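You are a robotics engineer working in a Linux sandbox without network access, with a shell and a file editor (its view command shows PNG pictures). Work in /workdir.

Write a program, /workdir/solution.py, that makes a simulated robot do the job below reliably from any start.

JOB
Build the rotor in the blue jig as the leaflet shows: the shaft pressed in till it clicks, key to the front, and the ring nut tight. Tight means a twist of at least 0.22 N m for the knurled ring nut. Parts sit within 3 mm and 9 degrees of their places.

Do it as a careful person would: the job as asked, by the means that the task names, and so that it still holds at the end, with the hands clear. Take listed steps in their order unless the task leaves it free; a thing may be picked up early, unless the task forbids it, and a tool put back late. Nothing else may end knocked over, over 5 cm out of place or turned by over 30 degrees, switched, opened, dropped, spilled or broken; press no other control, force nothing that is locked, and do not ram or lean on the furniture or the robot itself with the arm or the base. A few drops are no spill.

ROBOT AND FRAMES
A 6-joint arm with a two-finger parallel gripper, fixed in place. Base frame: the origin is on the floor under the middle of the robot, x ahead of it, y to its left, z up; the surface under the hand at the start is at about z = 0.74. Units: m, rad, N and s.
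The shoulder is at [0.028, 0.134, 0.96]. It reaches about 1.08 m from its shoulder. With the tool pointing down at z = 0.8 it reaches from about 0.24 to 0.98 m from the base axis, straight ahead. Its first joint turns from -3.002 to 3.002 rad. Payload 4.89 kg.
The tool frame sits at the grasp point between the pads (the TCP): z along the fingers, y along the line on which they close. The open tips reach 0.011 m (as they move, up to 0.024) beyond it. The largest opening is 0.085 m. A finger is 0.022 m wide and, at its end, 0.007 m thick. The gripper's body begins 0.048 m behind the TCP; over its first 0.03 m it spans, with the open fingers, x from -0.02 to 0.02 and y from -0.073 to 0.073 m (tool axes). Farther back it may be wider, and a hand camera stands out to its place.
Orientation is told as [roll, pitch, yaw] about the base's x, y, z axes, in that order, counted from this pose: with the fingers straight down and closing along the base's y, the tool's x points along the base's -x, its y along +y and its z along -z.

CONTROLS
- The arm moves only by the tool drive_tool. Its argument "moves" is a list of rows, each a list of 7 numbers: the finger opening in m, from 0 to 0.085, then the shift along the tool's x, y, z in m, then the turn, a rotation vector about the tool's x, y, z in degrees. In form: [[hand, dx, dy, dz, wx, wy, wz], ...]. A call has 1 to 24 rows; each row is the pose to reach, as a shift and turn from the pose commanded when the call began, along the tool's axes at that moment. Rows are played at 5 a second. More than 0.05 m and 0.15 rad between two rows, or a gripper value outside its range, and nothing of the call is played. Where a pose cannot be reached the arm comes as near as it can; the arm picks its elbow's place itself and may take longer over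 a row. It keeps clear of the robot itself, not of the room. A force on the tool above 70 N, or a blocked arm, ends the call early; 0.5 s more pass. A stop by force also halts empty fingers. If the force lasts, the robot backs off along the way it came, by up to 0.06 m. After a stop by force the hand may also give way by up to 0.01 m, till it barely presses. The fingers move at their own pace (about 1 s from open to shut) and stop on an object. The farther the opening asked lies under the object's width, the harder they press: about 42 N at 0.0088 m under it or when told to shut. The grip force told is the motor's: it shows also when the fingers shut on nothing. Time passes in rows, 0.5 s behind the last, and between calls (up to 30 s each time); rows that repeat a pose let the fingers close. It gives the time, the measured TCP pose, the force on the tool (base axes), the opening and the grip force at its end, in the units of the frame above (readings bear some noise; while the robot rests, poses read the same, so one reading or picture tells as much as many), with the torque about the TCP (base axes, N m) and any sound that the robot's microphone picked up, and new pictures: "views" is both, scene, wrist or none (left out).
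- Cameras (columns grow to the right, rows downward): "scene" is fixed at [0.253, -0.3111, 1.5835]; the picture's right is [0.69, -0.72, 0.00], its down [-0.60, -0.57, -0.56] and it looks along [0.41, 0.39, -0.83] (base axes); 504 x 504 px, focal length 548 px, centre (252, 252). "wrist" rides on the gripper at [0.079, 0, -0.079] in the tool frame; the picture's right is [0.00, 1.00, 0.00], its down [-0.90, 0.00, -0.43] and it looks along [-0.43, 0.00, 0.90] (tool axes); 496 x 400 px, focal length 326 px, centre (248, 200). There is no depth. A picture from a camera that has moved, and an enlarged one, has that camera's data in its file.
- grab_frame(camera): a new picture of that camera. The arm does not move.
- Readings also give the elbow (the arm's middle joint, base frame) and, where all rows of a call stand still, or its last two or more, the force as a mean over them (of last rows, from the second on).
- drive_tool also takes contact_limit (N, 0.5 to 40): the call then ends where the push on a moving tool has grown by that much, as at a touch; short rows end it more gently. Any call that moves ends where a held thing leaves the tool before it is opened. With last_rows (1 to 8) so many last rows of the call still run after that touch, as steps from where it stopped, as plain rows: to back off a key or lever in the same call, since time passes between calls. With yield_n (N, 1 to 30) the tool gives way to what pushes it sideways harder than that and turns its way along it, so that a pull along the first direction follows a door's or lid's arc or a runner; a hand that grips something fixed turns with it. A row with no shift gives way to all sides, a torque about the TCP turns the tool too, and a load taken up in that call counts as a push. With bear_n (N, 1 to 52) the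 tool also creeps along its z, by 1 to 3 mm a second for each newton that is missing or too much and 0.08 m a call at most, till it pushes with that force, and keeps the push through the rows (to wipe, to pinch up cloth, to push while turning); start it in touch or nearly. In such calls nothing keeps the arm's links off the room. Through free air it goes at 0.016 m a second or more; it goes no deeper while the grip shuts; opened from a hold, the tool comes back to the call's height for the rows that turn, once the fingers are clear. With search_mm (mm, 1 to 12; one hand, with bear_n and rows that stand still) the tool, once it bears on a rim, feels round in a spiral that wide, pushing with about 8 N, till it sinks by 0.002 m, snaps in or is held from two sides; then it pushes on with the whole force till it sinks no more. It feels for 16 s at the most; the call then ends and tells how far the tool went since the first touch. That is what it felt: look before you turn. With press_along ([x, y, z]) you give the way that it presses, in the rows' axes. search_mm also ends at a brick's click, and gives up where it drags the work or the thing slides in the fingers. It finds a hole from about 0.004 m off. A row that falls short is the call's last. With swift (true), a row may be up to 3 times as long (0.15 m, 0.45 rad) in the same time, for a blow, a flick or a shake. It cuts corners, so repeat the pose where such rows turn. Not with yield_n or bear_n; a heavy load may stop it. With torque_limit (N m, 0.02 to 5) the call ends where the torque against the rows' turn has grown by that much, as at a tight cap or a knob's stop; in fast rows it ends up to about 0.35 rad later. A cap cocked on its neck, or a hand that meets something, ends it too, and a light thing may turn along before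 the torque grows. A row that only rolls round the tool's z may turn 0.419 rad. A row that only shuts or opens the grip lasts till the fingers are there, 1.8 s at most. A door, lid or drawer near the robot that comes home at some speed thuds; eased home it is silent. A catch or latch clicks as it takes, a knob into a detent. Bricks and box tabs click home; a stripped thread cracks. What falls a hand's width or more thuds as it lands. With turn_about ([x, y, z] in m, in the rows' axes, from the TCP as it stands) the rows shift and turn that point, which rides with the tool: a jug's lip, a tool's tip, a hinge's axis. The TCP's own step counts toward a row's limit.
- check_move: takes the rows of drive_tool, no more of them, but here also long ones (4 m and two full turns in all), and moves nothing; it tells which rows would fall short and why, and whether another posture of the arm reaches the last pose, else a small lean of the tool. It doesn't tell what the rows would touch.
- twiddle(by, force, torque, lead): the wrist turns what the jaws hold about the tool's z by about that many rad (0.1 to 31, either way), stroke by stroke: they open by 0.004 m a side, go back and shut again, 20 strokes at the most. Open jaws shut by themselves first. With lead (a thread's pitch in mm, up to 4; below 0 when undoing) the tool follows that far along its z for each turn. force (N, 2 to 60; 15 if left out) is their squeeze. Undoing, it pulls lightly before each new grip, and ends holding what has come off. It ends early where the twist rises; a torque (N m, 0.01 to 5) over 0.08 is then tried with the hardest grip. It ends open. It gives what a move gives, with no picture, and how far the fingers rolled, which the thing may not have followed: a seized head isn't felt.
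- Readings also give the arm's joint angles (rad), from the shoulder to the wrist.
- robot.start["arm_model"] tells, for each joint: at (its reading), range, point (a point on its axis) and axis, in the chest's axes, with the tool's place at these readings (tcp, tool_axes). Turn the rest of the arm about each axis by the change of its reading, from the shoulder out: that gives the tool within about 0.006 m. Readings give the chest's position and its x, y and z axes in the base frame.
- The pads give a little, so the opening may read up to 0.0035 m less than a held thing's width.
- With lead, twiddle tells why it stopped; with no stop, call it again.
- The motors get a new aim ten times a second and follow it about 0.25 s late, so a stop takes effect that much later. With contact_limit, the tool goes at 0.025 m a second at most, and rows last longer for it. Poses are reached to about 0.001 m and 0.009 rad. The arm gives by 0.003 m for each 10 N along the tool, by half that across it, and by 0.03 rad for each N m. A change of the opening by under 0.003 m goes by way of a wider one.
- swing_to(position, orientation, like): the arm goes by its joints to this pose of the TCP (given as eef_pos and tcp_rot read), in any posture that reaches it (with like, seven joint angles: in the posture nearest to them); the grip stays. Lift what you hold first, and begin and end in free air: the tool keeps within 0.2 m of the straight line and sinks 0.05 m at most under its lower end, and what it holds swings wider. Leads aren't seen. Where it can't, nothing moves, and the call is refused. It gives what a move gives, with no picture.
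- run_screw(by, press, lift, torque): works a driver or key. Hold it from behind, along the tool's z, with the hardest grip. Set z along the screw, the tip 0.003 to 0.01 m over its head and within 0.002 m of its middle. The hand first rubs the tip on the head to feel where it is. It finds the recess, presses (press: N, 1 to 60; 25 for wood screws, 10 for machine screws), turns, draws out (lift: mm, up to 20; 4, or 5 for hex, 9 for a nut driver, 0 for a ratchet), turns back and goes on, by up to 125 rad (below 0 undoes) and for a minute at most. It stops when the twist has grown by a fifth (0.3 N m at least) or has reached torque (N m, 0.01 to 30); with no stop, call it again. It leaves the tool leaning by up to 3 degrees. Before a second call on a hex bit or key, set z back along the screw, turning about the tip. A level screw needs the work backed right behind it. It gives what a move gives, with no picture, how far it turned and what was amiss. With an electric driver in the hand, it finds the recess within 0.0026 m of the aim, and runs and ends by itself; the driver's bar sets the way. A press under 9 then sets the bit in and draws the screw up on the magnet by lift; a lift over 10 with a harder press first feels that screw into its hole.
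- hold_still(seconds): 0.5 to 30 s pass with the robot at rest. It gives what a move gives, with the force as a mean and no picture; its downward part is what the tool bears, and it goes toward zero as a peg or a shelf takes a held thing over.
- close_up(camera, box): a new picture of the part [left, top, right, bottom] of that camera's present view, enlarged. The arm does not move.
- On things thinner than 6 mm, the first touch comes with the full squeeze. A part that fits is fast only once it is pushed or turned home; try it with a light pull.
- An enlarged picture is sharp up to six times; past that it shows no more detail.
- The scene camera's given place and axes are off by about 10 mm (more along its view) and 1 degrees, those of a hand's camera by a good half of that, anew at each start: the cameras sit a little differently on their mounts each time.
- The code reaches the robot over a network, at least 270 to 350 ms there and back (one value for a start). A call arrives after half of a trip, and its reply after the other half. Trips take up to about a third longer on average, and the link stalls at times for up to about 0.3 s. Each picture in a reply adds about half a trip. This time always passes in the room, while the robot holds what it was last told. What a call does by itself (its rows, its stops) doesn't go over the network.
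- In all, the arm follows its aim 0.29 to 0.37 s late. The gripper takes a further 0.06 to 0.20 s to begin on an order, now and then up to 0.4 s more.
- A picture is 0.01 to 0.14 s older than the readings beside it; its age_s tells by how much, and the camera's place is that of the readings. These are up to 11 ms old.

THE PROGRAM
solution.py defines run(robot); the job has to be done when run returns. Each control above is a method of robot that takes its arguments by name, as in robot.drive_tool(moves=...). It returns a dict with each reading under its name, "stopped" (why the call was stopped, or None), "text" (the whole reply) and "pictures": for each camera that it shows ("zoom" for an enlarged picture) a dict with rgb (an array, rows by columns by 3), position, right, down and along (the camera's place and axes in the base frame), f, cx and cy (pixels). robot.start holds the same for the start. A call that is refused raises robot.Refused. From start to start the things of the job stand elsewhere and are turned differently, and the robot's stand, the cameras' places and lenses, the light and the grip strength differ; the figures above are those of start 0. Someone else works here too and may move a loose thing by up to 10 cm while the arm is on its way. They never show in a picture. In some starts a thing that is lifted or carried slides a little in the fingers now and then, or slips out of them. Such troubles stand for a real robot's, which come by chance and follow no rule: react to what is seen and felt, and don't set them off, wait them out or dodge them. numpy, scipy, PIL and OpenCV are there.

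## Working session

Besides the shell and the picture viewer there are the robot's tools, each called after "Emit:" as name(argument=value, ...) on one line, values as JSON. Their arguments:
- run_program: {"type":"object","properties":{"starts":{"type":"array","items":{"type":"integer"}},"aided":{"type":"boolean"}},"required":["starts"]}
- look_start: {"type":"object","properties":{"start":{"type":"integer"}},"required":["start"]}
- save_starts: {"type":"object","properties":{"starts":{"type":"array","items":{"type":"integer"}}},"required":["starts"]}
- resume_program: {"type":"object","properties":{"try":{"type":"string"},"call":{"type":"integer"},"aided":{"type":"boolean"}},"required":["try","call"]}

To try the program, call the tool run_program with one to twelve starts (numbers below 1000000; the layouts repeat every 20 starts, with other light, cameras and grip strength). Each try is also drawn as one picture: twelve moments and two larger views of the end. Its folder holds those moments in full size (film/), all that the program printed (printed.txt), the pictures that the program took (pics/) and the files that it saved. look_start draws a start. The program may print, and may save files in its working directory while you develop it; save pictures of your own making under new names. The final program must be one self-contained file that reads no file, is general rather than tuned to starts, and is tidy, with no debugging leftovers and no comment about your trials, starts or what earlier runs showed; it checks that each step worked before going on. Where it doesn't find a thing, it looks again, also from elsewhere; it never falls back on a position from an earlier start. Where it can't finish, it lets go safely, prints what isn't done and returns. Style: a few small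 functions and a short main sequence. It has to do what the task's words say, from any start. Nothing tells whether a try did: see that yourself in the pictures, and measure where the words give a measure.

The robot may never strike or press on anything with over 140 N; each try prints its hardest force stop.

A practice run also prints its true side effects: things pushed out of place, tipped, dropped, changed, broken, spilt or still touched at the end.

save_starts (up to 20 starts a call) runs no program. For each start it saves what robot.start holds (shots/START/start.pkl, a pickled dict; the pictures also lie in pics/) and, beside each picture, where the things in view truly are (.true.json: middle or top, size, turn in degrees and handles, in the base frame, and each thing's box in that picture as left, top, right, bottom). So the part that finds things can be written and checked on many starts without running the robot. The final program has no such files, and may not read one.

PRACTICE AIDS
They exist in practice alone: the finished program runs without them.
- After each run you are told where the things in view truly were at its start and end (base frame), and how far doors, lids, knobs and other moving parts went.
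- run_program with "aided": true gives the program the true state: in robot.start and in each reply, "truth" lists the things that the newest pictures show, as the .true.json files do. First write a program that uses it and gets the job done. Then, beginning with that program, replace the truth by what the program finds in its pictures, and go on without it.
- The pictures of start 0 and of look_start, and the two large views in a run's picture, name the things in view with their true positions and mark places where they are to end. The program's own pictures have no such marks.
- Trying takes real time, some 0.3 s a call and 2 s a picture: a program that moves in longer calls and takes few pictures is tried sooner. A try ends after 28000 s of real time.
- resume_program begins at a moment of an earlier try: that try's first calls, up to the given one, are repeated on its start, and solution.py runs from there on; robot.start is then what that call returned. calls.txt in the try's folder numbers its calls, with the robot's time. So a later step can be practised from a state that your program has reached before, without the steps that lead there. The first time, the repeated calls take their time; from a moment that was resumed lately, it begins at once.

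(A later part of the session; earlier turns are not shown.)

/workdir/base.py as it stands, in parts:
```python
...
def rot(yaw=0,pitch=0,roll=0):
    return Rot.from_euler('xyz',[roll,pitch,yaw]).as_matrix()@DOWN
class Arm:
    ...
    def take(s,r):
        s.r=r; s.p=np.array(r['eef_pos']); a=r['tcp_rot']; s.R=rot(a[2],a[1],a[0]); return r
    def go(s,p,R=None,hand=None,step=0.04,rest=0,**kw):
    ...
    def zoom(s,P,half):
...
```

View /workdir/v/a.png

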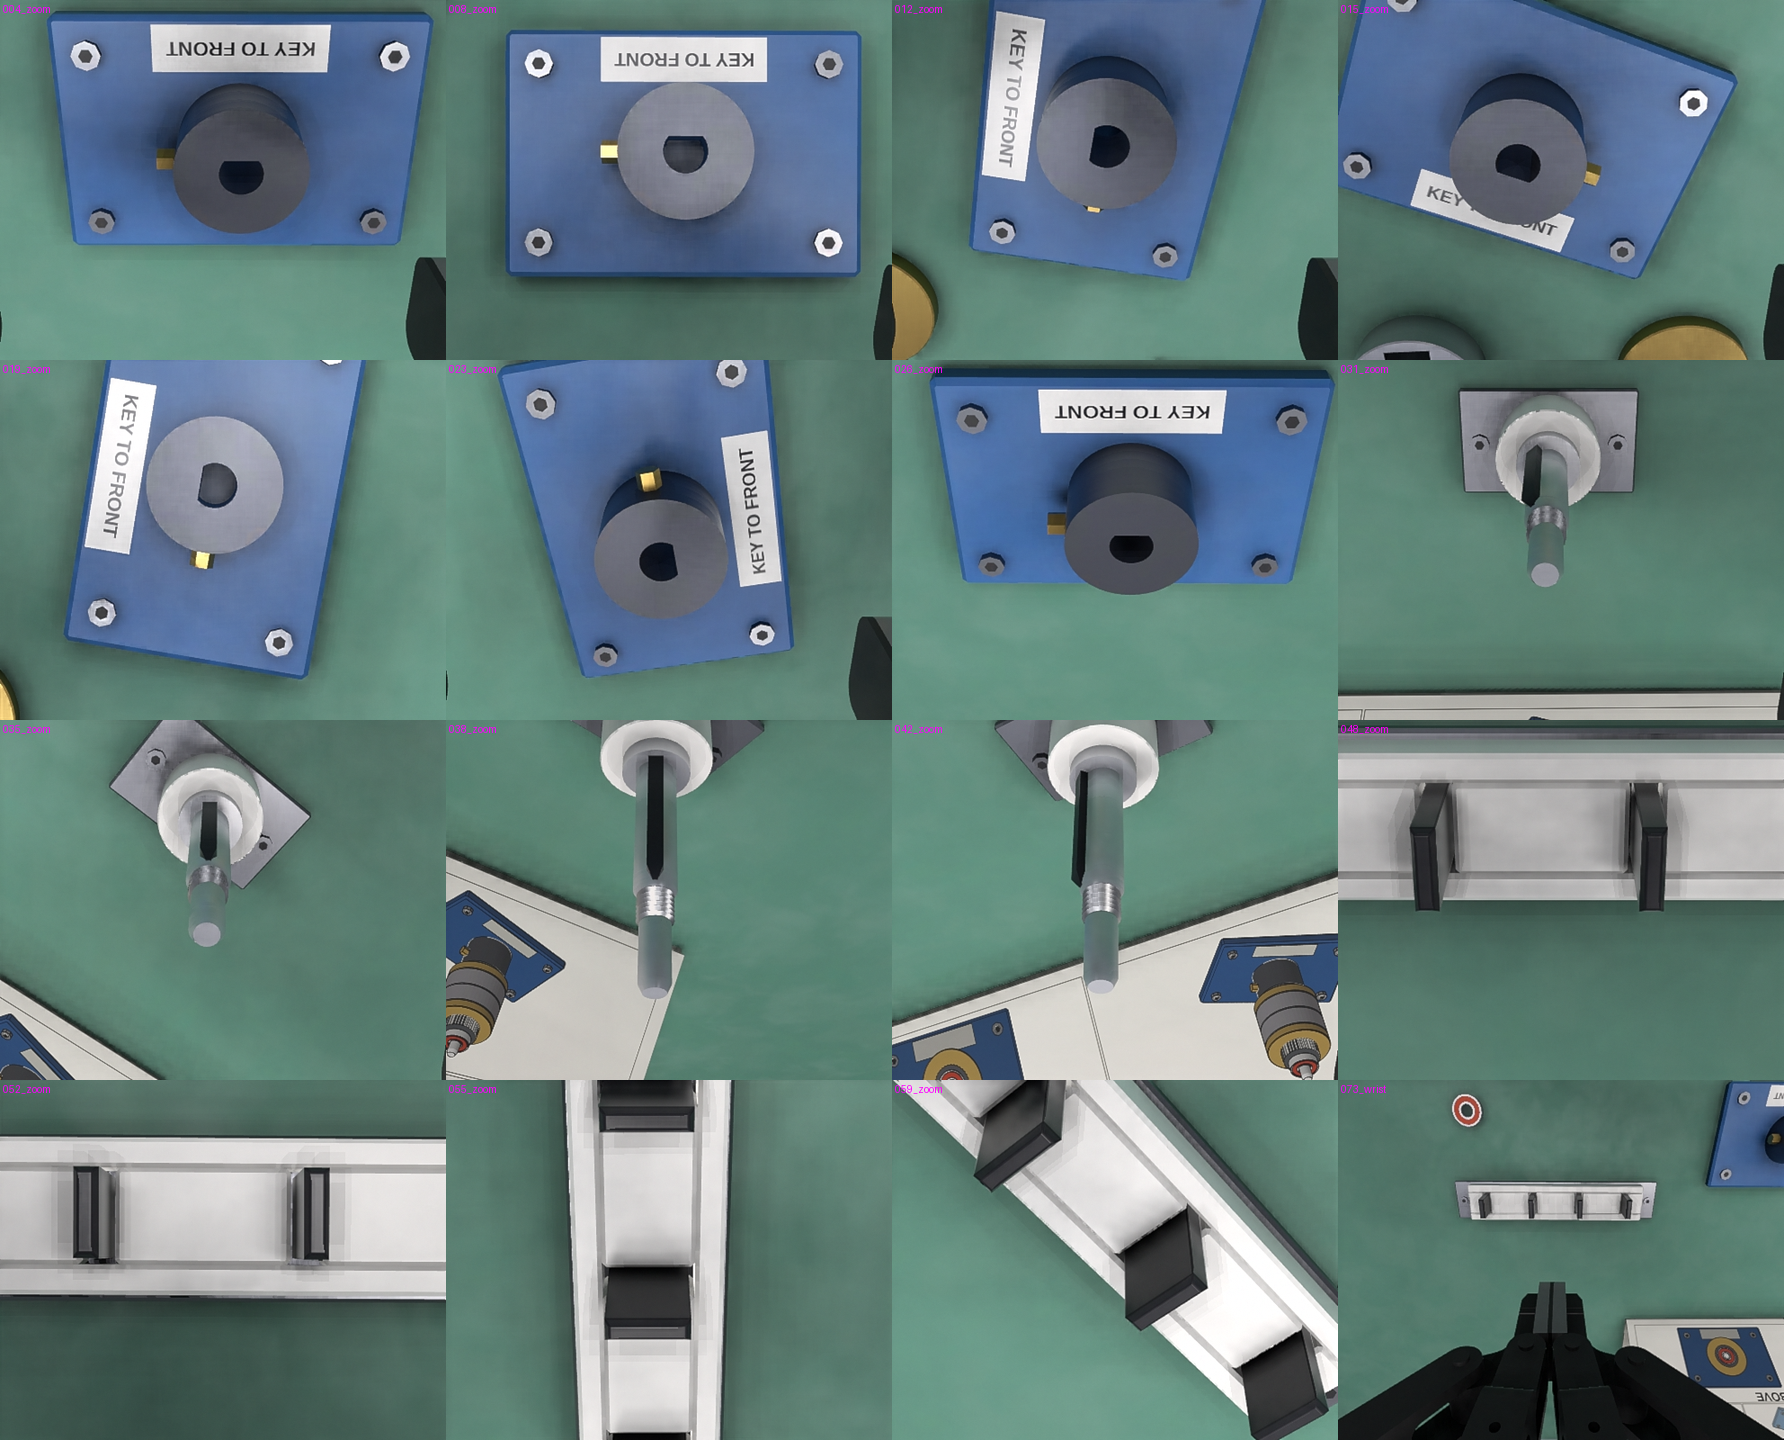

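```bash
cd /workdir; cat > vis.py <<'E'
import numpy as np, cv2, pickle
from scipy.spatial.transform import Rotation as Rot
from scipy.optimize import least_squares
from scipy.ndimage import map_coordinates, gaussian_filter1d
class View:
    def __init__(s,pic,mount=np.zeros(6)):
        s.rgb=np.asarray(pic['rgb'],np.float32); s.f=pic['f']; s.c=np.array([pic['cx'],pic['cy']])-0.5
        s.C0=np.array(pic['position'],float); A=np.array([pic['right'],pic['down'],pic['along']],float)
        u,_,vt=np.linalg.svd(A); s.A0=u@vt; s.set(mount)
    def set(s,m):
        s.C=s.C0+s.A0.T@m[:3]; s.A=Rot.from_rotvec(m[3:6]).as_matrix()@s.A0; return s
    def project(s,P):
        q=(np.asarray(P)-s.C)@s.A.T; return q[...,:2]/q[...,2:]*s.f+s.c
    def onplane(s,uv,z):
        uv=np.asarray(uv,float); d=np.concatenate([(uv-s.c)/s.f,np.ones(uv.shape[:-1]+(1,))],-1)@s.A
        return s.C+d*((z-s.C[2])/d[...,2:])
    def plan(s,c,half,res):
        g=np.arange(-half,half+res/2,res); X,Y=np.meshgrid(g,g)
        uv=s.project(np.stack([c[0]+X,c[1]+Y,0*X+c[2]],-1)).astype(np.float32)
        return cv2.remap(s.rgb,uv[...,0],uv[...,1],cv2.INTER_LINEAR)
def seg(a,b,n):
    a=np.array(a,float);b=np.array(b,float);t=np.linspace(.1,.9,n)[:,None]
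    return np.hstack([a+(b-a)*t,np.tile((b-a)/np.linalg.norm(b-a),(n,1))])
def arc(r,z,n,a0=0,a1=2*np.pi,c=(0,0)):
    t=a0+(np.arange(n)+.5)/n*(a1-a0)
    return np.c_[c[0]+r*np.cos(t),c[1]+r*np.sin(t),0*t+z,-np.sin(t),np.cos(t),0*t]
def rect(x0,x1,y0,y1,z,n):
    c=[(x0,y0,z),(x1,y0,z),(x1,y1,z),(x0,y1,z)]
    return np.vstack([seg(c[i],c[(i+1)%4],n) for i in range(4)])
def place(E,p,R):
    return np.hstack([E[:,:3]@R.T+p,E[:,3:]@R.T])
def Rz(a): return Rot.from_rotvec([0,0,a]).as_matrix()
def edges(v,E,reach):
    uv=v.project(E[:,:3]); t=v.project(E[:,:3]+1e-4*E[:,3:])-uv; t/=np.linalg.norm(t,axis=1)[:,None]
    n=np.c_[t[:,1],-t[:,0]]; s=np.arange(-reach-2,reach+2.01,.5)
    q=(uv[:,None,None]+s[None,:,None,None]*n[:,None,None]+np.array([-1.5,0,1.5])[None,None,:,None]*t[:,None,None]).astype(np.float32)
    pr=cv2.remap(v.rgb,q[...,0].reshape(len(E),-1),q[...,1].reshape(len(E),-1),cv2.INTER_LINEAR).reshape(len(E),len(s),3,3).mean(2)
    g=np.linalg.norm(gaussian_filter1d(pr,1.5,axis=1,order=1),axis=2)*2
    k=g[:,4:-4].argmax(1)+4; i=np.arange(len(E)); a,b,c=g[i,k-1],g[i,k],g[i,k+1]
    h,w=v.rgb.shape[:2]
    ok=(b>=a)&(b>=c)&(b>3)&(q[...,0].min((1,2))>0)&(q[...,1].min((1,2))>0)&(q[...,0].max((1,2))<w-1)&(q[...,1].max((1,2))<h-1)
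    off=s[k]+.25*(a-c)/np.minimum(a-2*b+c,-1e-6)
    return uv+n*off[:,None],n,ok
def fit(model,x,scale,reaches):
    for reach in reaches:
        found=[edges(v,E,reach) for v,E in model(x)]
        def res(y):
            return np.concatenate([((v.project(E[:,:3])-q)*n).sum(1)[ok] for (v,E),(q,n,ok) in zip(model(y*scale),found)])
        sol=least_squares(res,x/scale,loss='cauchy',f_scale=max(.4,reach/5),diff_step=None); x=sol.x*scale
    r=sol.fun; return x,r,sum(len(f[2]) for f in found)
def draw(v,E,k=2):
    im=cv2.resize(v.rgb.clip(0,255).astype(np.uint8),None,fx=k,fy=k,interpolation=cv2.INTER_CUBIC)
    for u in v.project(E[:,:3]): cv2.circle(im,tuple(np.round(((u+.5)*k-.5)*8).astype(int).tolist()),8,(255,0,0),-1,cv2.LINE_AA,3)
    return im
def show(ims,cols,out='v/a.png'):
    h=max(i.shape[0] for i in ims);w=max(i.shape[1] for i in ims);rows=(len(ims)+cols-1)//cols
    M=np.zeros((h*rows,w*cols,3),np.uint8)
    for k,i in enumerate(ims): M[(k//cols)*h:(k//cols)*h+i.shape[0],(k%cols)*w:(k%cols)*w+i.shape[1]]=np.clip(i,0,255)
    cv2.imwrite(out,M[...,::-1])
E
cat > t1.py <<'E'
from vis import *
np.set_printoptions(precision=3,suppress=True,linewidth=150)
L=pickle.load(open('runs/004_start0/log.pkl','rb'))
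V=[View(l[2]) for l in L]
for p,R,pic in L[:14:2]:
    v=View(pic); print(1000*R.T@(v.C0-p),(v.A0@R).round(4).ravel())
Z=[V[i] for i in (1,3,5,9,11,13)]
obs=[]
for v in Z:
    im=v.plan([0.68,0.03,0.748],.06,.0002)
    m=(im.min(2)>185).astype(np.uint8)
    cs,_=cv2.findContours(m,cv2.RETR_EXTERNAL,cv2.CHAIN_APPROX_NONE)
    rs=[cv2.minAreaRect(c) for c in cs]; r=min(rs,key=lambda r:abs(max(r[1])*.2-56)+abs(min(r[1])*.2-15))
    b=cv2.boxPoints(r)*.0002-.06; print(np.array(r[0])*.2-60,np.array(r[1])*.2)
    c=b.mean(0); b=b[np.argsort(np.arctan2(*(b-c).T[::-1]))]
    obs.append(v.project(np.c_[b+[.68,.03],[.748]*4]))
def res(x):
    c=np.array([[-1,-1],[1,-1],[1,1],[-1,1]])*x[10:12]
    P=np.c_[c,[0]*4]@Rz(x[9]).T+x[6:9]
    return np.concatenate([(v.set(x).project(P)-o).ravel() for v,o in zip(Z,obs)])
s=least_squares(res,np.r_[np.zeros(6),.65,.03,.748,0,.0075,.028],x_scale=.001);print(s.x*1000,s.fun.std())
x=s.x
Z=V[1:14:2]
def model(x):
    lx,lw,lh,bz,br,dr,fl,sx,sy,sz,sr=x[10:]
    a=np.arccos(fl/dr);h=dr*np.sin(a)
    E=np.vstack([rect(lx-lw,lx+lw,-lh,lh,0,14),arc(br,bz,50),arc(dr,bz,24,-np.pi+a,np.pi-a),seg((-fl,h,bz),(-fl,-h,bz),8)]+[arc(sr,sz,12,c=(i*sx,j*sy)) for i in(-1,1) for j in (-1,1)])
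    E=place(E,x[6:9],Rz(x[9]))
    return [(v.set(x),E) for v in Z]
x0=np.r_[x[:6],.68,.03,x[8],x[9],x[6]-.68,x[10],x[11],.028,.020,.0065,.0045,.030,.048,.003,.002]
x,r,n=fit(model,x0,np.ones(len(x0))*.001,[10,8,6,4,3,2,2]);print(x*1000,np.median(abs(r)),r.std(),len(r),n)
np.save('v/m0.npy',x)
show([draw(v,E,1) for v,E in model(x)][:6],3)
E
python3 t1.py
```

```text
[ 78.   -0.4 -78.4] [-0.     1.    -0.    -0.903 -0.001 -0.429 -0.429  0.     0.903]
[ 77.586  -0.357 -78.434] [ 0.     1.    -0.002 -0.903 -0.    -0.429 -0.429  0.002  0.903]
[ 78.31    0.647 -77.942] [ 0.001  1.     0.001 -0.903  0.001 -0.43  -0.43  -0.001  0.903]
[ 79.422   0.767 -78.04 ] [-0.     1.     0.001 -0.902  0.    -0.432 -0.432 -0.001  0.902]
[ 78.04    0.688 -78.125] [-0.002  1.     0.002 -0.902 -0.001 -0.431 -0.431 -0.002  0.902]
[ 79.124  -0.678 -78.199] [-0.     1.    -0.003 -0.903 -0.002 -0.43  -0.43   0.003  0.903]
[ 78.39   -0.242 -77.973] [-0.001  1.    -0.    -0.903 -0.001 -0.429 -0.429 -0.     0.903]
[-40.3   5.3] [57. 15.]
[-41.    5.5] [58.2 15.6]
[-37.2  16.7] [57.  15.2]
[-38.915  16.601] [58.486 15.763]
[-29.441   0.497] [57.048 15.121]
[-41.071   4.917] [57.002 15.15 ]
[  2.652   9.741 -11.273  -4.302  -7.425   7.845 645.762  39.582 749.308   7.496   8.087  30.362] 0.34034968079929473/workdir/t1.py:26: RuntimeWarning: invalid value encountered in arccos
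  a=np.arccos(fl/dr);h=dr*np.sin(a)
Traceback (most recent call last):
  File "/workdir/t1.py", line 31, in <module>
    x,r,n=fit(model,x0,np.ones(len(x0))*.001,[10,8,6,4,3,2,2]);print(x*1000,np.median(abs(r)),r.std(),len(r),n)
          ~~~^^^^^^^^^^^^^^^^^^^^^^^^^^^^^^^^^^^^^^^^^^^^^^^^^
  File "/workdir/vis.py", line 49, in fit
    sol=least_squares(res,x/scale,loss='cauchy',f_scale=max(.4,reach/5),diff_step=None); x=sol.x*scale
ValueError: array must not contain infs or NaNs
```

View /workdir/v/a.png

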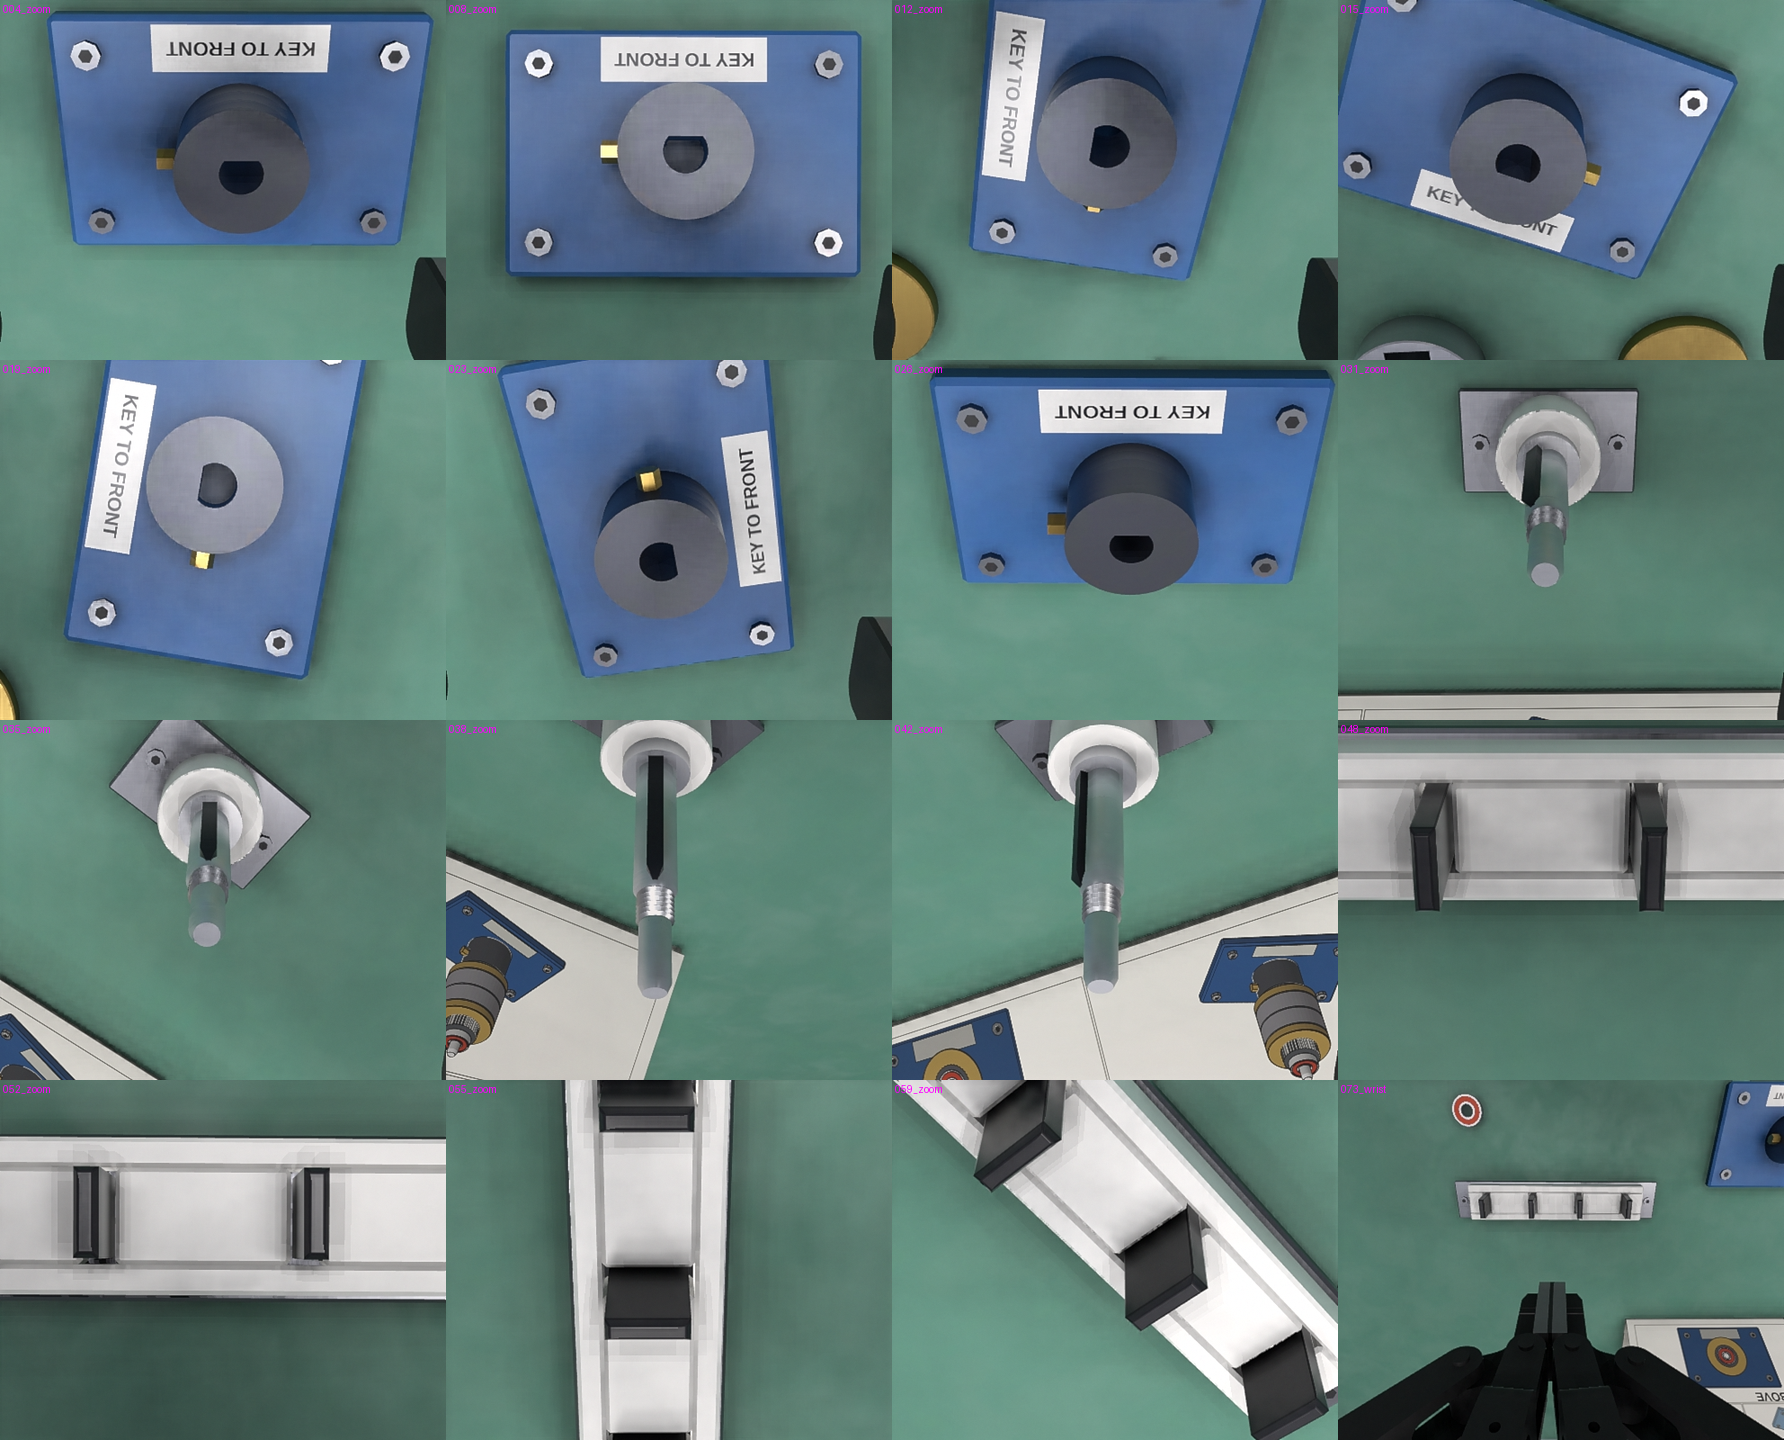

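```bash
cd /workdir; cat > t1.py <<'E'
from vis import *
np.set_printoptions(precision=3,suppress=True,linewidth=150)
L=pickle.load(open('runs/004_start0/log.pkl','rb'))
V=[View(l[2]) for l in L]
m=np.array([2.652,9.741,-11.273,-4.302,-7.425,7.845])/1000
ims=[]
for z in (.7493,.752,.775,.778,.781):
    im=sum(V[i].set(m).plan([0.68,0.04,z],.065,.00026) for i in (1,3,9,13))/4
    ims.append(im.transpose(1,0,2))
show(ims,3)
E
python3 t1.py
```

```text
(no output)
```

View /workdir/v/a.png

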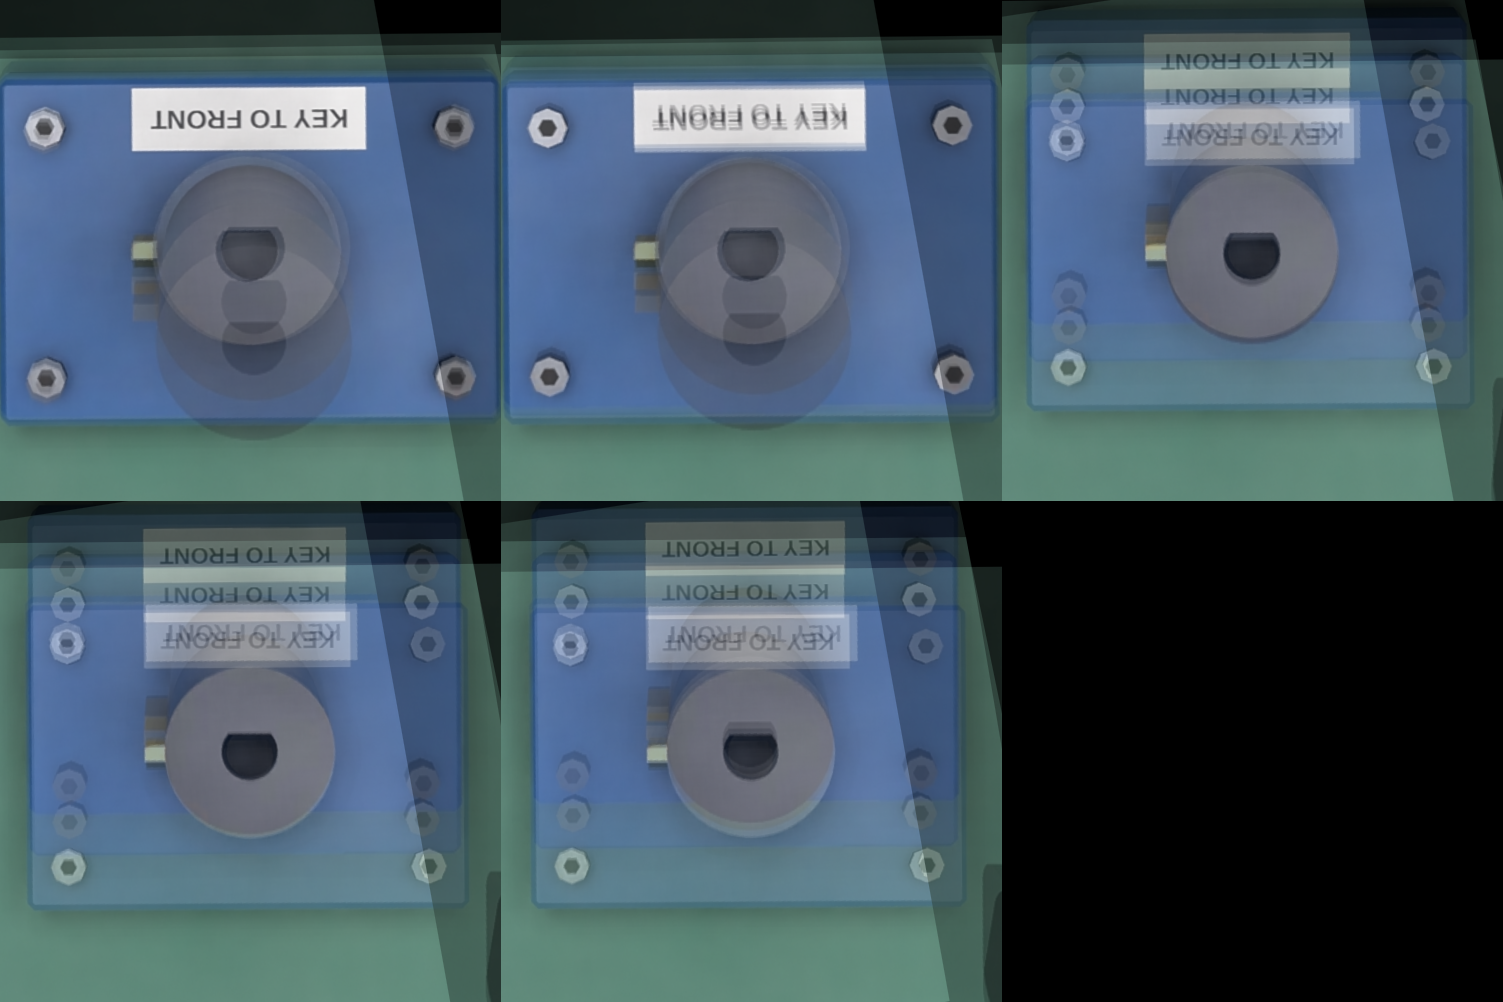

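```bash
cd /workdir; cat > t1.py <<'E'
from vis import *
np.set_printoptions(precision=3,suppress=True,linewidth=150)
L=pickle.load(open('runs/004_start0/log.pkl','rb'))
V=[View(l[2]) for l in L]
m=np.array([2.652,9.741,-11.273,-4.302,-7.425,7.845])/1000
Z=V[1:14:2]
def model(x):
    lx,lw,lh,bz,br,dr,fl,sx,sy,sz,sr=x[10:]
    a=np.arccos(fl/dr);h=dr*np.sin(a)
    E=np.vstack([rect(lx-lw,lx+lw,-lh,lh,0,14),arc(br,bz,50),arc(dr,bz,24,-np.pi+a,np.pi-a),seg((-fl,h,bz),(-fl,-h,bz),8)]+[arc(sr,sz,12,c=(i*sx,j*sy)) for i in(-1,1) for j in (-1,1)])
    E=place(E,x[6:9],Rz(x[9]))
    return [(v.set(x),E) for v in Z]
x0=np.r_[m,.68,.0398,.7493,.005,-.0343,.008,.0303,.028,.022,.0072,.0047,.0325,.0525,.003,.0023]
x,r,n=fit(model,x0,np.ones(len(x0))*.001,[4,3,2,2]);print(x*1000,np.median(abs(r)),r.std(),len(r),n)
np.save('v/m0.npy',x)
for v,E in model(x):
    q,nn,ok=edges(v,E,2); d=((v.project(E[:,:3])-q)*nn).sum(1); ok&=abs(d)<1.2
    s=np.linalg.lstsq(nn[ok],d[ok],rcond=None)[0]; print(s,ok.mean(),(d-nn@s)[ok].std(),v.f)
def J(y): return np.concatenate([v.project(E[:,:3]).ravel() for v,E in model(y)])
E
python3 t1.py
```

```text
[  2.247   9.037  -7.614  -2.362  -9.313   7.57  680.268  39.705 749.111   7.083 -33.938   8.043  30.002  27.614  21.931   7.165   4.661  31.931
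  51.902   2.706   2.185] 0.167189155734884 0.3397141099126838 1229 1302
[ 0.503 -0.071] 0.9838709677419355 0.1724660017985723 666.4
[-0.699  0.07 ] 0.989247311827957 0.24031006439488514 729.6
[-0.301  0.14 ] 0.8709677419354839 0.13679986720444723 663.7
[ 0.103 -0.289] 0.8763440860215054 0.14296040332162052 733.7
[ 0.088 -0.036] 0.8709677419354839 0.14003534690198147 936.0
[0.052 0.049] 0.989247311827957 0.15263283924248974 661.0
[0.018 0.092] 1.0 0.23096072977603058 834.7
```

```bash
cd /workdir; cat base.py > solution.py; cat >> solution.py <<'E'
def run(robot):
    a=Arm(robot)
    sh=[t for t in robot.start['truth'] if t['name']=='rotor shaft'][0]['centre']
    J=np.array([sh[0]-0.08,sh[1]-0.17,0.76])
    a.go([J[0],J[1],0.93],rot(0))
    def view(P,yaw,pitch,dist,u,v,rep):
        R=rot(np.radians(yaw))@Rot.from_rotvec([0,np.radians(pitch),0]).as_matrix()
        c=P-dist*(R@(np.array([-0.4287,0,0.9035])+u*np.array([0,1,0])+v*np.array([-0.9035,0,-0.4287]))); p=c-R@[0.078,0,-0.078]
        r=a.go(p,R)
        print(r['eef_pos'],r['tcp_rot'],r['joint angles'])
        for k in range(rep):
            r=a.zoom(P,0.06); z=r['pictures']['zoom']
            print('  z',z['position'],z['right'],z['along'],z['age_s'],[k for k in r if k not in('text','pictures','truth')])
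            r=a.take(robot.hold_still(seconds=0.5))
            print('  h',r['eef_pos'],r['tcp_rot'],r['joint angles'],np.round(1000*a.R.T@(z['position']-a.p),2))
    for q in [(0,0,.2,0,0,3),(0,0,.24,.35,-.25,3),(0,0,.24,-.35,-.25,1),(0,25,.24,0,-.3,1),(0,-15,.22,0,0,1),(-80,0,.22,0.3,-.2,3),(-80,0,.22,-0.3,-.2,1),(-150,0,.22,0,-.1,1),(80,0,.22,0.3,-.2,1),(80,0,.22,-0.3,-.2,1),(0,0,.35,0,0,1),(0,0,.15,0,0.1,1)]:
        view(J,*q)
    pickle.dump(a.log,open('log.pkl','wb'))
E
```

```text
(no output)
```

Emit:
run_program(starts=[0], aided=true)

```text
start 0: the program ran to its end; ended at 60 s after 49 calls; force stops 0; side effects: none; picture: runs/005_start0/film.png
truly, at the start (base frame, m): end ring middle [0.645, 0.215, 0.744], turned -46.0 degrees; lamination pack middle [0.555, 0.045, 0.749], turned -112.0 degrees; lamination pack middle [0.601, 0.34, 0.749], turned 101.0 degrees; end ring middle [0.594, -0.064, 0.744], turned 15.0 degrees; magnet block middle [0.74, -0.108, 0.761], turned -90.0 degrees; magnet block middle [0.74, -0.153, 0.761], turned -90.0 degrees; magnet block middle [0.74, -0.198, 0.761], turned -90.0 degrees; magnet block middle [0.74, -0.243, 0.761], turned -90.0 degrees; ball bearing middle [0.659, -0.254, 0.744], turned 132.0 degrees; rotor shaft middle [0.76, 0.21, 0.803], turned -50.0 degrees; knurled ring nut middle [0.512, -0.181, 0.746], turned 84.0 degrees
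truly, at the end (base frame, m): end ring middle [0.645, 0.215, 0.744], turned -46.0 degrees; lamination pack middle [0.555, 0.045, 0.749], turned -112.0 degrees; end ring middle [0.594, -0.064, 0.744], turned 15.0 degrees; magnet block middle [0.74, -0.108, 0.761], turned -90.0 degrees; magnet block middle [0.74, -0.153, 0.761], turned -90.0 degrees; magnet block middle [0.74, -0.198, 0.761], turned -90.0 degrees; magnet block middle [0.74, -0.243, 0.761], turned -90.0 degrees; ball bearing middle [0.659, -0.254, 0.744], turned 132.0 degrees; knurled ring nut middle [0.512, -0.181, 0.746], turned 84.0 degrees; leaflet middle [0.982, 0.122, 0.873], turned -90.0 degrees
56, 0.0, 1.485, 2.049, 1.571, 1.241] [ 78.2    0.62 -77.95]
go [0.6769 0.0382 0.8902] err mm [1.09 0.48 0.2 ] deg [ 0.19 -0.09  0.11] F [-0.1, -0.5, -0.5] w 0.0854 None t 44.5
[0.678, 0.0387, 0.8904] [-0.002, 0.003, -2.616] [-0.157, 0.428, 0.0, 1.723, 2.152, 1.567, 2.459]
  z [0.7466 0.0776 0.9684] [ 0.5018 -0.8649 -0.0034] [-0.3729 -0.2128 -0.9032] 0.042 ['stopped', '2.26 times; it has an f, cx and cy of its own']
  h [0.678, 0.0387, 0.8903] [-0.002, 0.002, -2.614] [-0.157, 0.428, 0.0, 1.723, 2.15, 1.567, 2.457] [ 79.01   0.77 -77.94]
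go [0.7491 0.0516 0.8996] err mm [-52.77 -11.32  -7.33] deg [ 0.48 -0.2  96.13] F [-0.4, 0.4, 0.3] w 0.0854 None t 48.4
[0.6963, 0.0403, 0.8923] [-0.007, -0.004, 3.074] [-0.152, 0.464, 0.0, 1.658, 2.117, 1.564, 3.06]
  z [0.776  0.0338 0.9706] [-0.0684 -0.9977 -0.007 ] [-0.4335  0.036  -0.9005] 0.047 ['stopped', '2.35 times; it has an f, cx and cy of its own']
  h [0.6963, 0.0404, 0.8924] [-0.007, -0.004, 3.074] [-0.152, 0.464, 0.0, 1.658, 2.117, 1.564, 3.058] [ 79.65   0.65 -78.53]
go [0.6191 0.0745 0.8996] err mm [ 76.63 -34.94  -6.93] deg [ 0.48 -0.2  96.13] F [-0.6, 0.0, 0.1] w 0.0854 None t 51.6
[0.6957, 0.0396, 0.8927] [-0.007, -0.004, 3.074] [-0.152, 0.463, 0.0, 1.66, 2.119, 1.564, 3.056]
  z [0.7752 0.0333 0.9704] [-0.0682 -0.9977 -0.0072] [-0.4336  0.0361 -0.9004] 0.038 ['stopped', '2.35 times; it has an f, cx and cy of its own']
  h [0.6957, 0.0396, 0.8927] [-0.007, -0.004, 3.074] [-0.152, 0.463, 0.0, 1.66, 2.119, 1.564, 3.056] [ 79.43   0.37 -78.02]
go [0.608  0.04   0.9982] err mm [  87.04   -1.1  -105.52] deg [  0.33  -0.63 175.61] F [-0.3, 0.4, -0.6] w 0.0854 None t 54.7
[0.695, 0.0389, 0.8927] [-0.007, -0.004, 3.065] [-0.154, 0.461, 0.0, 1.663, 2.121, 1.564, 3.065]
  z [0.7743 0.0321 0.9705] [-0.0766 -0.9971 -0.0071] [-0.4331  0.0397 -0.9005] 0.018 ['stopped', '2.35 times; it has an f, cx and cy of its own']
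  h [0.695, 0.0389, 0.8927] [-0.007, -0.004, 3.065] [-0.154, 0.461, 0.0, 1.663, 2.119, 1.564, 3.065] [ 79.28   0.17 -78.12]
go [0.6801 0.04   0.8111] err mm [15.66 -1.8  81.41] deg [  0.33  -0.63 175.61] F [0.1, -0.1, 0.0] w 0.0854 None t 57.9
[0.6958, 0.0382, 0.8925] [-0.007, -0.004, 3.065] [-0.155, 0.463, 0.0, 1.662, 2.119, 1.564, 3.063]
  z [0.7751 0.0314 0.9703] [-0.0768 -0.9971 -0.0071] [-0.4334  0.0398 -0.9004] 0.025 ['stopped', '2.37 times; it has an f, cx and cy of its own']
  h [0.6958, 0.0382, 0.8926] [-0.007, -0.004, 3.065] [-0.155, 0.463, 0.0, 1.662, 2.119, 1.564, 3.063] [ 79.28   0.17 -78.02]
```

```bash
cd /workdir; d=$(ls -d runs/* | tail -1); head -20 $d/printed.txt; cat > t1.py <<'E'
from vis import *
np.set_printoptions(precision=3,suppress=True,linewidth=150)
L=pickle.load(open('runs/005_start0/log.pkl','rb'))
Z=[View(l[2]) for l in L]
def model(x):
    lx,lw,lh,bz,br,dr,fl,sx,sy,sz,sr=x[10:]
    a=np.arccos(fl/dr);h=dr*np.sin(a)
    E=np.vstack([rect(lx-lw,lx+lw,-lh,lh,0,14),arc(br,bz,50),arc(dr,bz,24,-np.pi+a,np.pi-a),seg((-fl,h,bz),(-fl,-h,bz),8)]+[arc(sr,sz,12,c=(i*sx,j*sy)) for i in(-1,1) for j in (-1,1)])
    E=place(E,x[6:9],Rz(x[9]))
    return [(v.set(x),E) for v in Z]
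x0=np.load('v/m0.npy')
x,r,n=fit(model,x0,np.ones(len(x0))*.001,[6,5,4,3,2,2]);print(x*1000,np.median(abs(r)),r.std(),len(r),n)
np.save('v/m1.npy',x)
for v,E in model(x):
    q,nn,ok=edges(v,E,3); d=((v.project(E[:,:3])-q)*nn).sum(1); ok&=abs(d)<2.2
    s=np.linalg.lstsq(nn[ok],d[ok],rcond=None)[0]; print(s,'%.2f %.2f'%(ok.mean(),(d-nn@s)[ok].std()),v.f)
E
python3 t1.py
```

```text
go [0.68 0.04 0.93] err mm [ 0.  -0.8  0. ] deg [ 0.11  0.06 -0.  ] F [1.0, -0.1, -0.1] w 0.0854 None t 2.5
go [0.6723 0.04   0.8627] err mm [ 0.14 -0.2   1.2 ] deg [0. 0. 0.] F [-0.1, -0.9, 0.6] w 0.0854 None t 4.0
[0.6724, 0.0398, 0.8639] [0.0, 0.0, 0.0] [-0.155, 0.454, 0.0, 1.765, 2.217, 1.571, -0.155]
  z [0.5942 0.0395 0.942 ] [2.e-04 1.e+00 4.e-04] [ 4.287e-01  2.000e-04 -9.035e-01] 0.034 ['stopped', '2.06 times; it has an f, cx and cy of its own']
  h [0.6722, 0.0398, 0.8637] [0.0, 0.0, 0.0] [-0.155, 0.452, 0.0, 1.765, 2.218, 1.571, -0.155] [ 78.   -0.3 -78.3]
  z [0.5942 0.0395 0.9421] [2.e-04 1.e+00 3.e-04] [ 4.286e-01  2.000e-04 -9.035e-01] 0.035 ['stopped', '2.06 times; it has an f, cx and cy of its own']
  h [0.6722, 0.0398, 0.8637] [0.0, 0.0, 0.0] [-0.155, 0.452, 0.0, 1.765, 2.218, 1.571, -0.155] [ 78.   -0.3 -78.4]
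  z [0.5942 0.0395 0.9421] [2.e-04 1.e+00 4.e-04] [ 4.286e-01  3.000e-04 -9.035e-01] 0.019 ['stopped', '2.06 times; it has an f, cx and cy of its own']
  h [0.6722, 0.0398, 0.8637] [0.0, 0.0, 0.0] [-0.155, 0.452, 0.0, 1.765, 2.218, 1.571, -0.155] [ 78.   -0.3 -78.4]
go [ 0.7093 -0.044   0.9246] err mm [-1.42  1.4   0.24] deg [0.11 0.   0.  ] F [-0.4, -0.2, 0.5] w 0.0854 None t 11.4
[0.7079, -0.0426, 0.9248] [0.002, 0.0, 0.0] [-0.274, 0.45, 0.0, 1.585, 2.035, 1.569, -0.274]
  z [ 0.6297 -0.043   1.0028] [4.e-04 1.e+00 4.e-04] [ 4.284e-01  1.000e-04 -9.036e-01] 0.02 ['stopped', '2.47 times; it has an f, cx and cy of its own']
  h [0.7079, -0.0424, 0.9238] [0.0, 0.0, 0.0] [-0.274, 0.45, 0.0, 1.587, 2.039, 1.571, -0.274] [ 78.2  -0.6 -79. ]
  z [ 0.6297 -0.0429  1.002 ] [4.e-04 1.e+00 5.e-04] [ 4.282e-01  3.000e-04 -9.037e-01] 0.034 ['stopped', '2.45 times; it has an f, cx and cy of its own']
  h [0.7079, -0.0424, 0.9238] [0.0, 0.0, 0.0] [-0.274, 0.45, 0.0, 1.587, 2.039, 1.571, -0.274] [ 78.2  -0.5 -78.2]
  z [ 0.6297 -0.0429  1.002 ] [4.e-04 1.e+00 4.e-04] [ 4.282e-01  3.000e-04 -9.037e-01] 0.035 ['stopped', '2.45 times; it has an f, cx and cy of its own']
  h [0.7079, -0.0424, 0.9238] [0.0, 0.0, 0.0] [-0.274, 0.45, 0.0, 1.587, 2.039, 1.571, -0.274] [ 78.2  -0.5 -78.2]
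go [0.7093 0.124  0.9246] err mm [-0.02 -0.6  -0.76] deg [-0.11  0.    0.  ] F [0.0, 0.2, 0.5] w 0.0854 None t 19.2
[0.7093, 0.1234, 0.9238] [-0.002, 0.0, 0.0] [-0.016, 0.476, 0.0, 1.548, 2.025, 1.573, -0.016]
  z [0.6313 0.123  1.0019] [2.e-04 1.e+00 4.e-04] [ 4.287e-01  2.000e-04 -9.034e-01] 0.024 ['stopped', '2.45 times; it has an f, cx and cy of its own']
[  3.351   8.217  -8.606   1.426  -4.3     0.258 680.159  39.736 749.396  -1.225 -34.09    8.058  30.076  27.421  22.017   7.198   4.72   32.049
  52.073   2.646   2.197] 0.1844921252906128 0.3505514071908436 3217 3348
[-0.051 -0.065] 1.00 0.14 673.2
[ 0.113 -0.261] 1.00 0.17 673.2
[ 0.05  -0.255] 1.00 0.16 673.2
[0.412 0.081] 1.00 0.18 806.1
[-0.358  0.117] 1.00 0.17 801.2
[-0.317  0.122] 1.00 0.17 801.2
[-0.054  0.04 ] 1.00 0.17 801.2
[-0.088 -0.026] 0.94 0.24 805.6
[-0.194 -0.046] 0.99 0.18 742.0
[ 0.225 -0.02 ] 0.94 0.20 736.1
[ 0.339 -0.086] 0.94 0.20 732.7
[ 0.306 -0.062] 0.94 0.20 732.7
[0.319 0.262] 0.89 0.25 736.1
[-0.591 -0.027] 0.89 0.30 739.4
[-1.018  0.281] 0.94 0.28 768.2
[-0.186  0.232] 0.94 0.23 768.2
[ 0.105 -0.093] 0.94 0.23 768.2
[0.241 0.242] 0.94 0.22 772.7
```

```bash
cd /workdir; cat > t2.py <<'E'
from vis import *
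np.set_printoptions(precision=3,suppress=True,linewidth=150)
m=np.load('v/m1.npy')[:6]
L=pickle.load(open('runs/003_start0/log.pkl','rb'))
V=[View(l[2],m) for l in L]
ims=[]
def keyed(r,kw,kd,z=0):
    a=np.arcsin(kw/r);x=r*np.cos(a)
    return np.vstack([arc(r,z,30,a+.1,2*np.pi-a-.1),seg((x,-kw,z),(kd,-kw,z),4),seg((kd,-kw,z),(kd,kw,z),6),seg((kd,kw,z),(x,kw,z),4)])
def ring(x): return [(V[0],place(np.vstack([arc(x[3],0,50),keyed(*x[4:7])]),[x[0],x[1],.748],Rz(x[2])))]
x,r,n=fit(ring,np.array([.645,.215,np.radians(-136),.0285,.0072,.0028,.0098]),np.ones(7)*.001,[6,4,3,2]);print('ring',x*1000,np.degrees(x[2]),r.std());ims.append(draw(*ring(x)[0],1))
def pack(x): return [(V[1],place(np.vstack([arc(x[3],0,50),keyed(*x[4:7])]+[place(rect(x[7],x[8],-x[9],x[9],0,6),0,Rz(k*np.pi/2)) for k in range(4)]),[x[0],x[1],.758],Rz(x[2])))]
x,r,n=fit(pack,np.array([.555,.045,np.radians(-202),.0285,.0072,.0028,.0098,.017,.023,.0095]),np.ones(10)*.001,[6,4,3,2]);print('pack',x*1000,np.degrees(x[2]),r.std());ims.append(draw(*pack(x)[0],1))
def circ(v,z):
    return lambda x:[(v,place(np.vstack([arc(q,0,40) for q in x[2:]]),[x[0],x[1],z],np.eye(3)))]
f=circ(V[2],.748);x,r,n=fit(f,np.array([.659,-.254,.013,.0112,.0072,.0052]),np.ones(6)*.001,[6,4,3,2]);print('bearing',x*1000,r.std());ims.append(draw(*f(x)[0],1))
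f=circ(V[3],.753);x,r,n=fit(f,np.array([.512,-.181,.0092,.0066]),np.ones(4)*.001,[8,6,4,3,2]);print('nut',x*1000,r.std());ims.append(draw(*f(x)[0],1))
L=pickle.load(open('runs/004_start0/log.pkl','rb'))
V=[View(l[2],m) for l in L]
def side(v,c,u,w,z0,z1,res=.0002):
    X,Z=np.meshgrid(np.arange(-w,w,res),np.arange(z1,z0,-res))
    uv=v.project(np.stack([c[0]+X*u[0],c[1]+X*u[1],Z],-1)).astype(np.float32)
    im=cv2.remap(v.rgb,uv[...,0],uv[...,1],cv2.INTER_LINEAR)
    for z in np.arange(z1,z0,-.01): im[int(round((z1-z)/res)),:15]=(255,0,0)
    return im
f=lambda x:[(V[i],place(arc(x[3],0,30),x[:3],np.eye(3))) for i in (15,17,19,21)]
x,r,n=fit(f,np.array([.76,.21,.858,.0038]),np.ones(4)*.001,[6,4,3,2]);print('tip',x*1000,r.std())
a=np.radians(40);b=np.radians(-30)
ims.append(np.hstack([side(V[19],x,[-np.sin(a),np.cos(a)],.02,.74,.86,.0003),side(V[21],x,[-np.sin(b),np.cos(b)],.02,.74,.86,.0003)]))
f=lambda x:[(V[i],place(rect(-x[3],x[3],-x[4],x[4],0,8),x[:3]+[0,d,0],np.eye(3))) for i in (23,25,27,29) for d in (0,-.045)]
x,r,n=fit(f,np.array([.74,-.1525,.779,.0082,.0017]),np.ones(5)*.001,[3,2,2]);print('mag',x*1000,r.std())
ims.append(draw(*f(x)[6],1))
show(ims,3)
E
python3 t2.py
```

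```text
ring [  644.377   214.79  -2377.914    28.172     7.111     2.945     9.682] -136.24445368148207 0.09161351363027978
pack [  554.268    44.334 -3525.24     28.244     7.113     2.94      9.705 -1230.425  1722.996     7.707] -201.98134978693756 0.09631671101369768
bearing [ 658.106 -254.071   12.891   11.528    6.721    5.176] 0.7891994350126399
nut [ 512.154 -180.944    9.088    6.6  ] 0.1882583131949607
tip [759.964 209.718 857.222   3.599] 0.597864437015595
mag [ 739.64  -152.261  778.319    8.22     1.712] 0.6065044846772601/workdir/t2.py:8: RuntimeWarning: invalid value encountered in arcsin
  a=np.arcsin(kw/r);x=r*np.cos(a)
```

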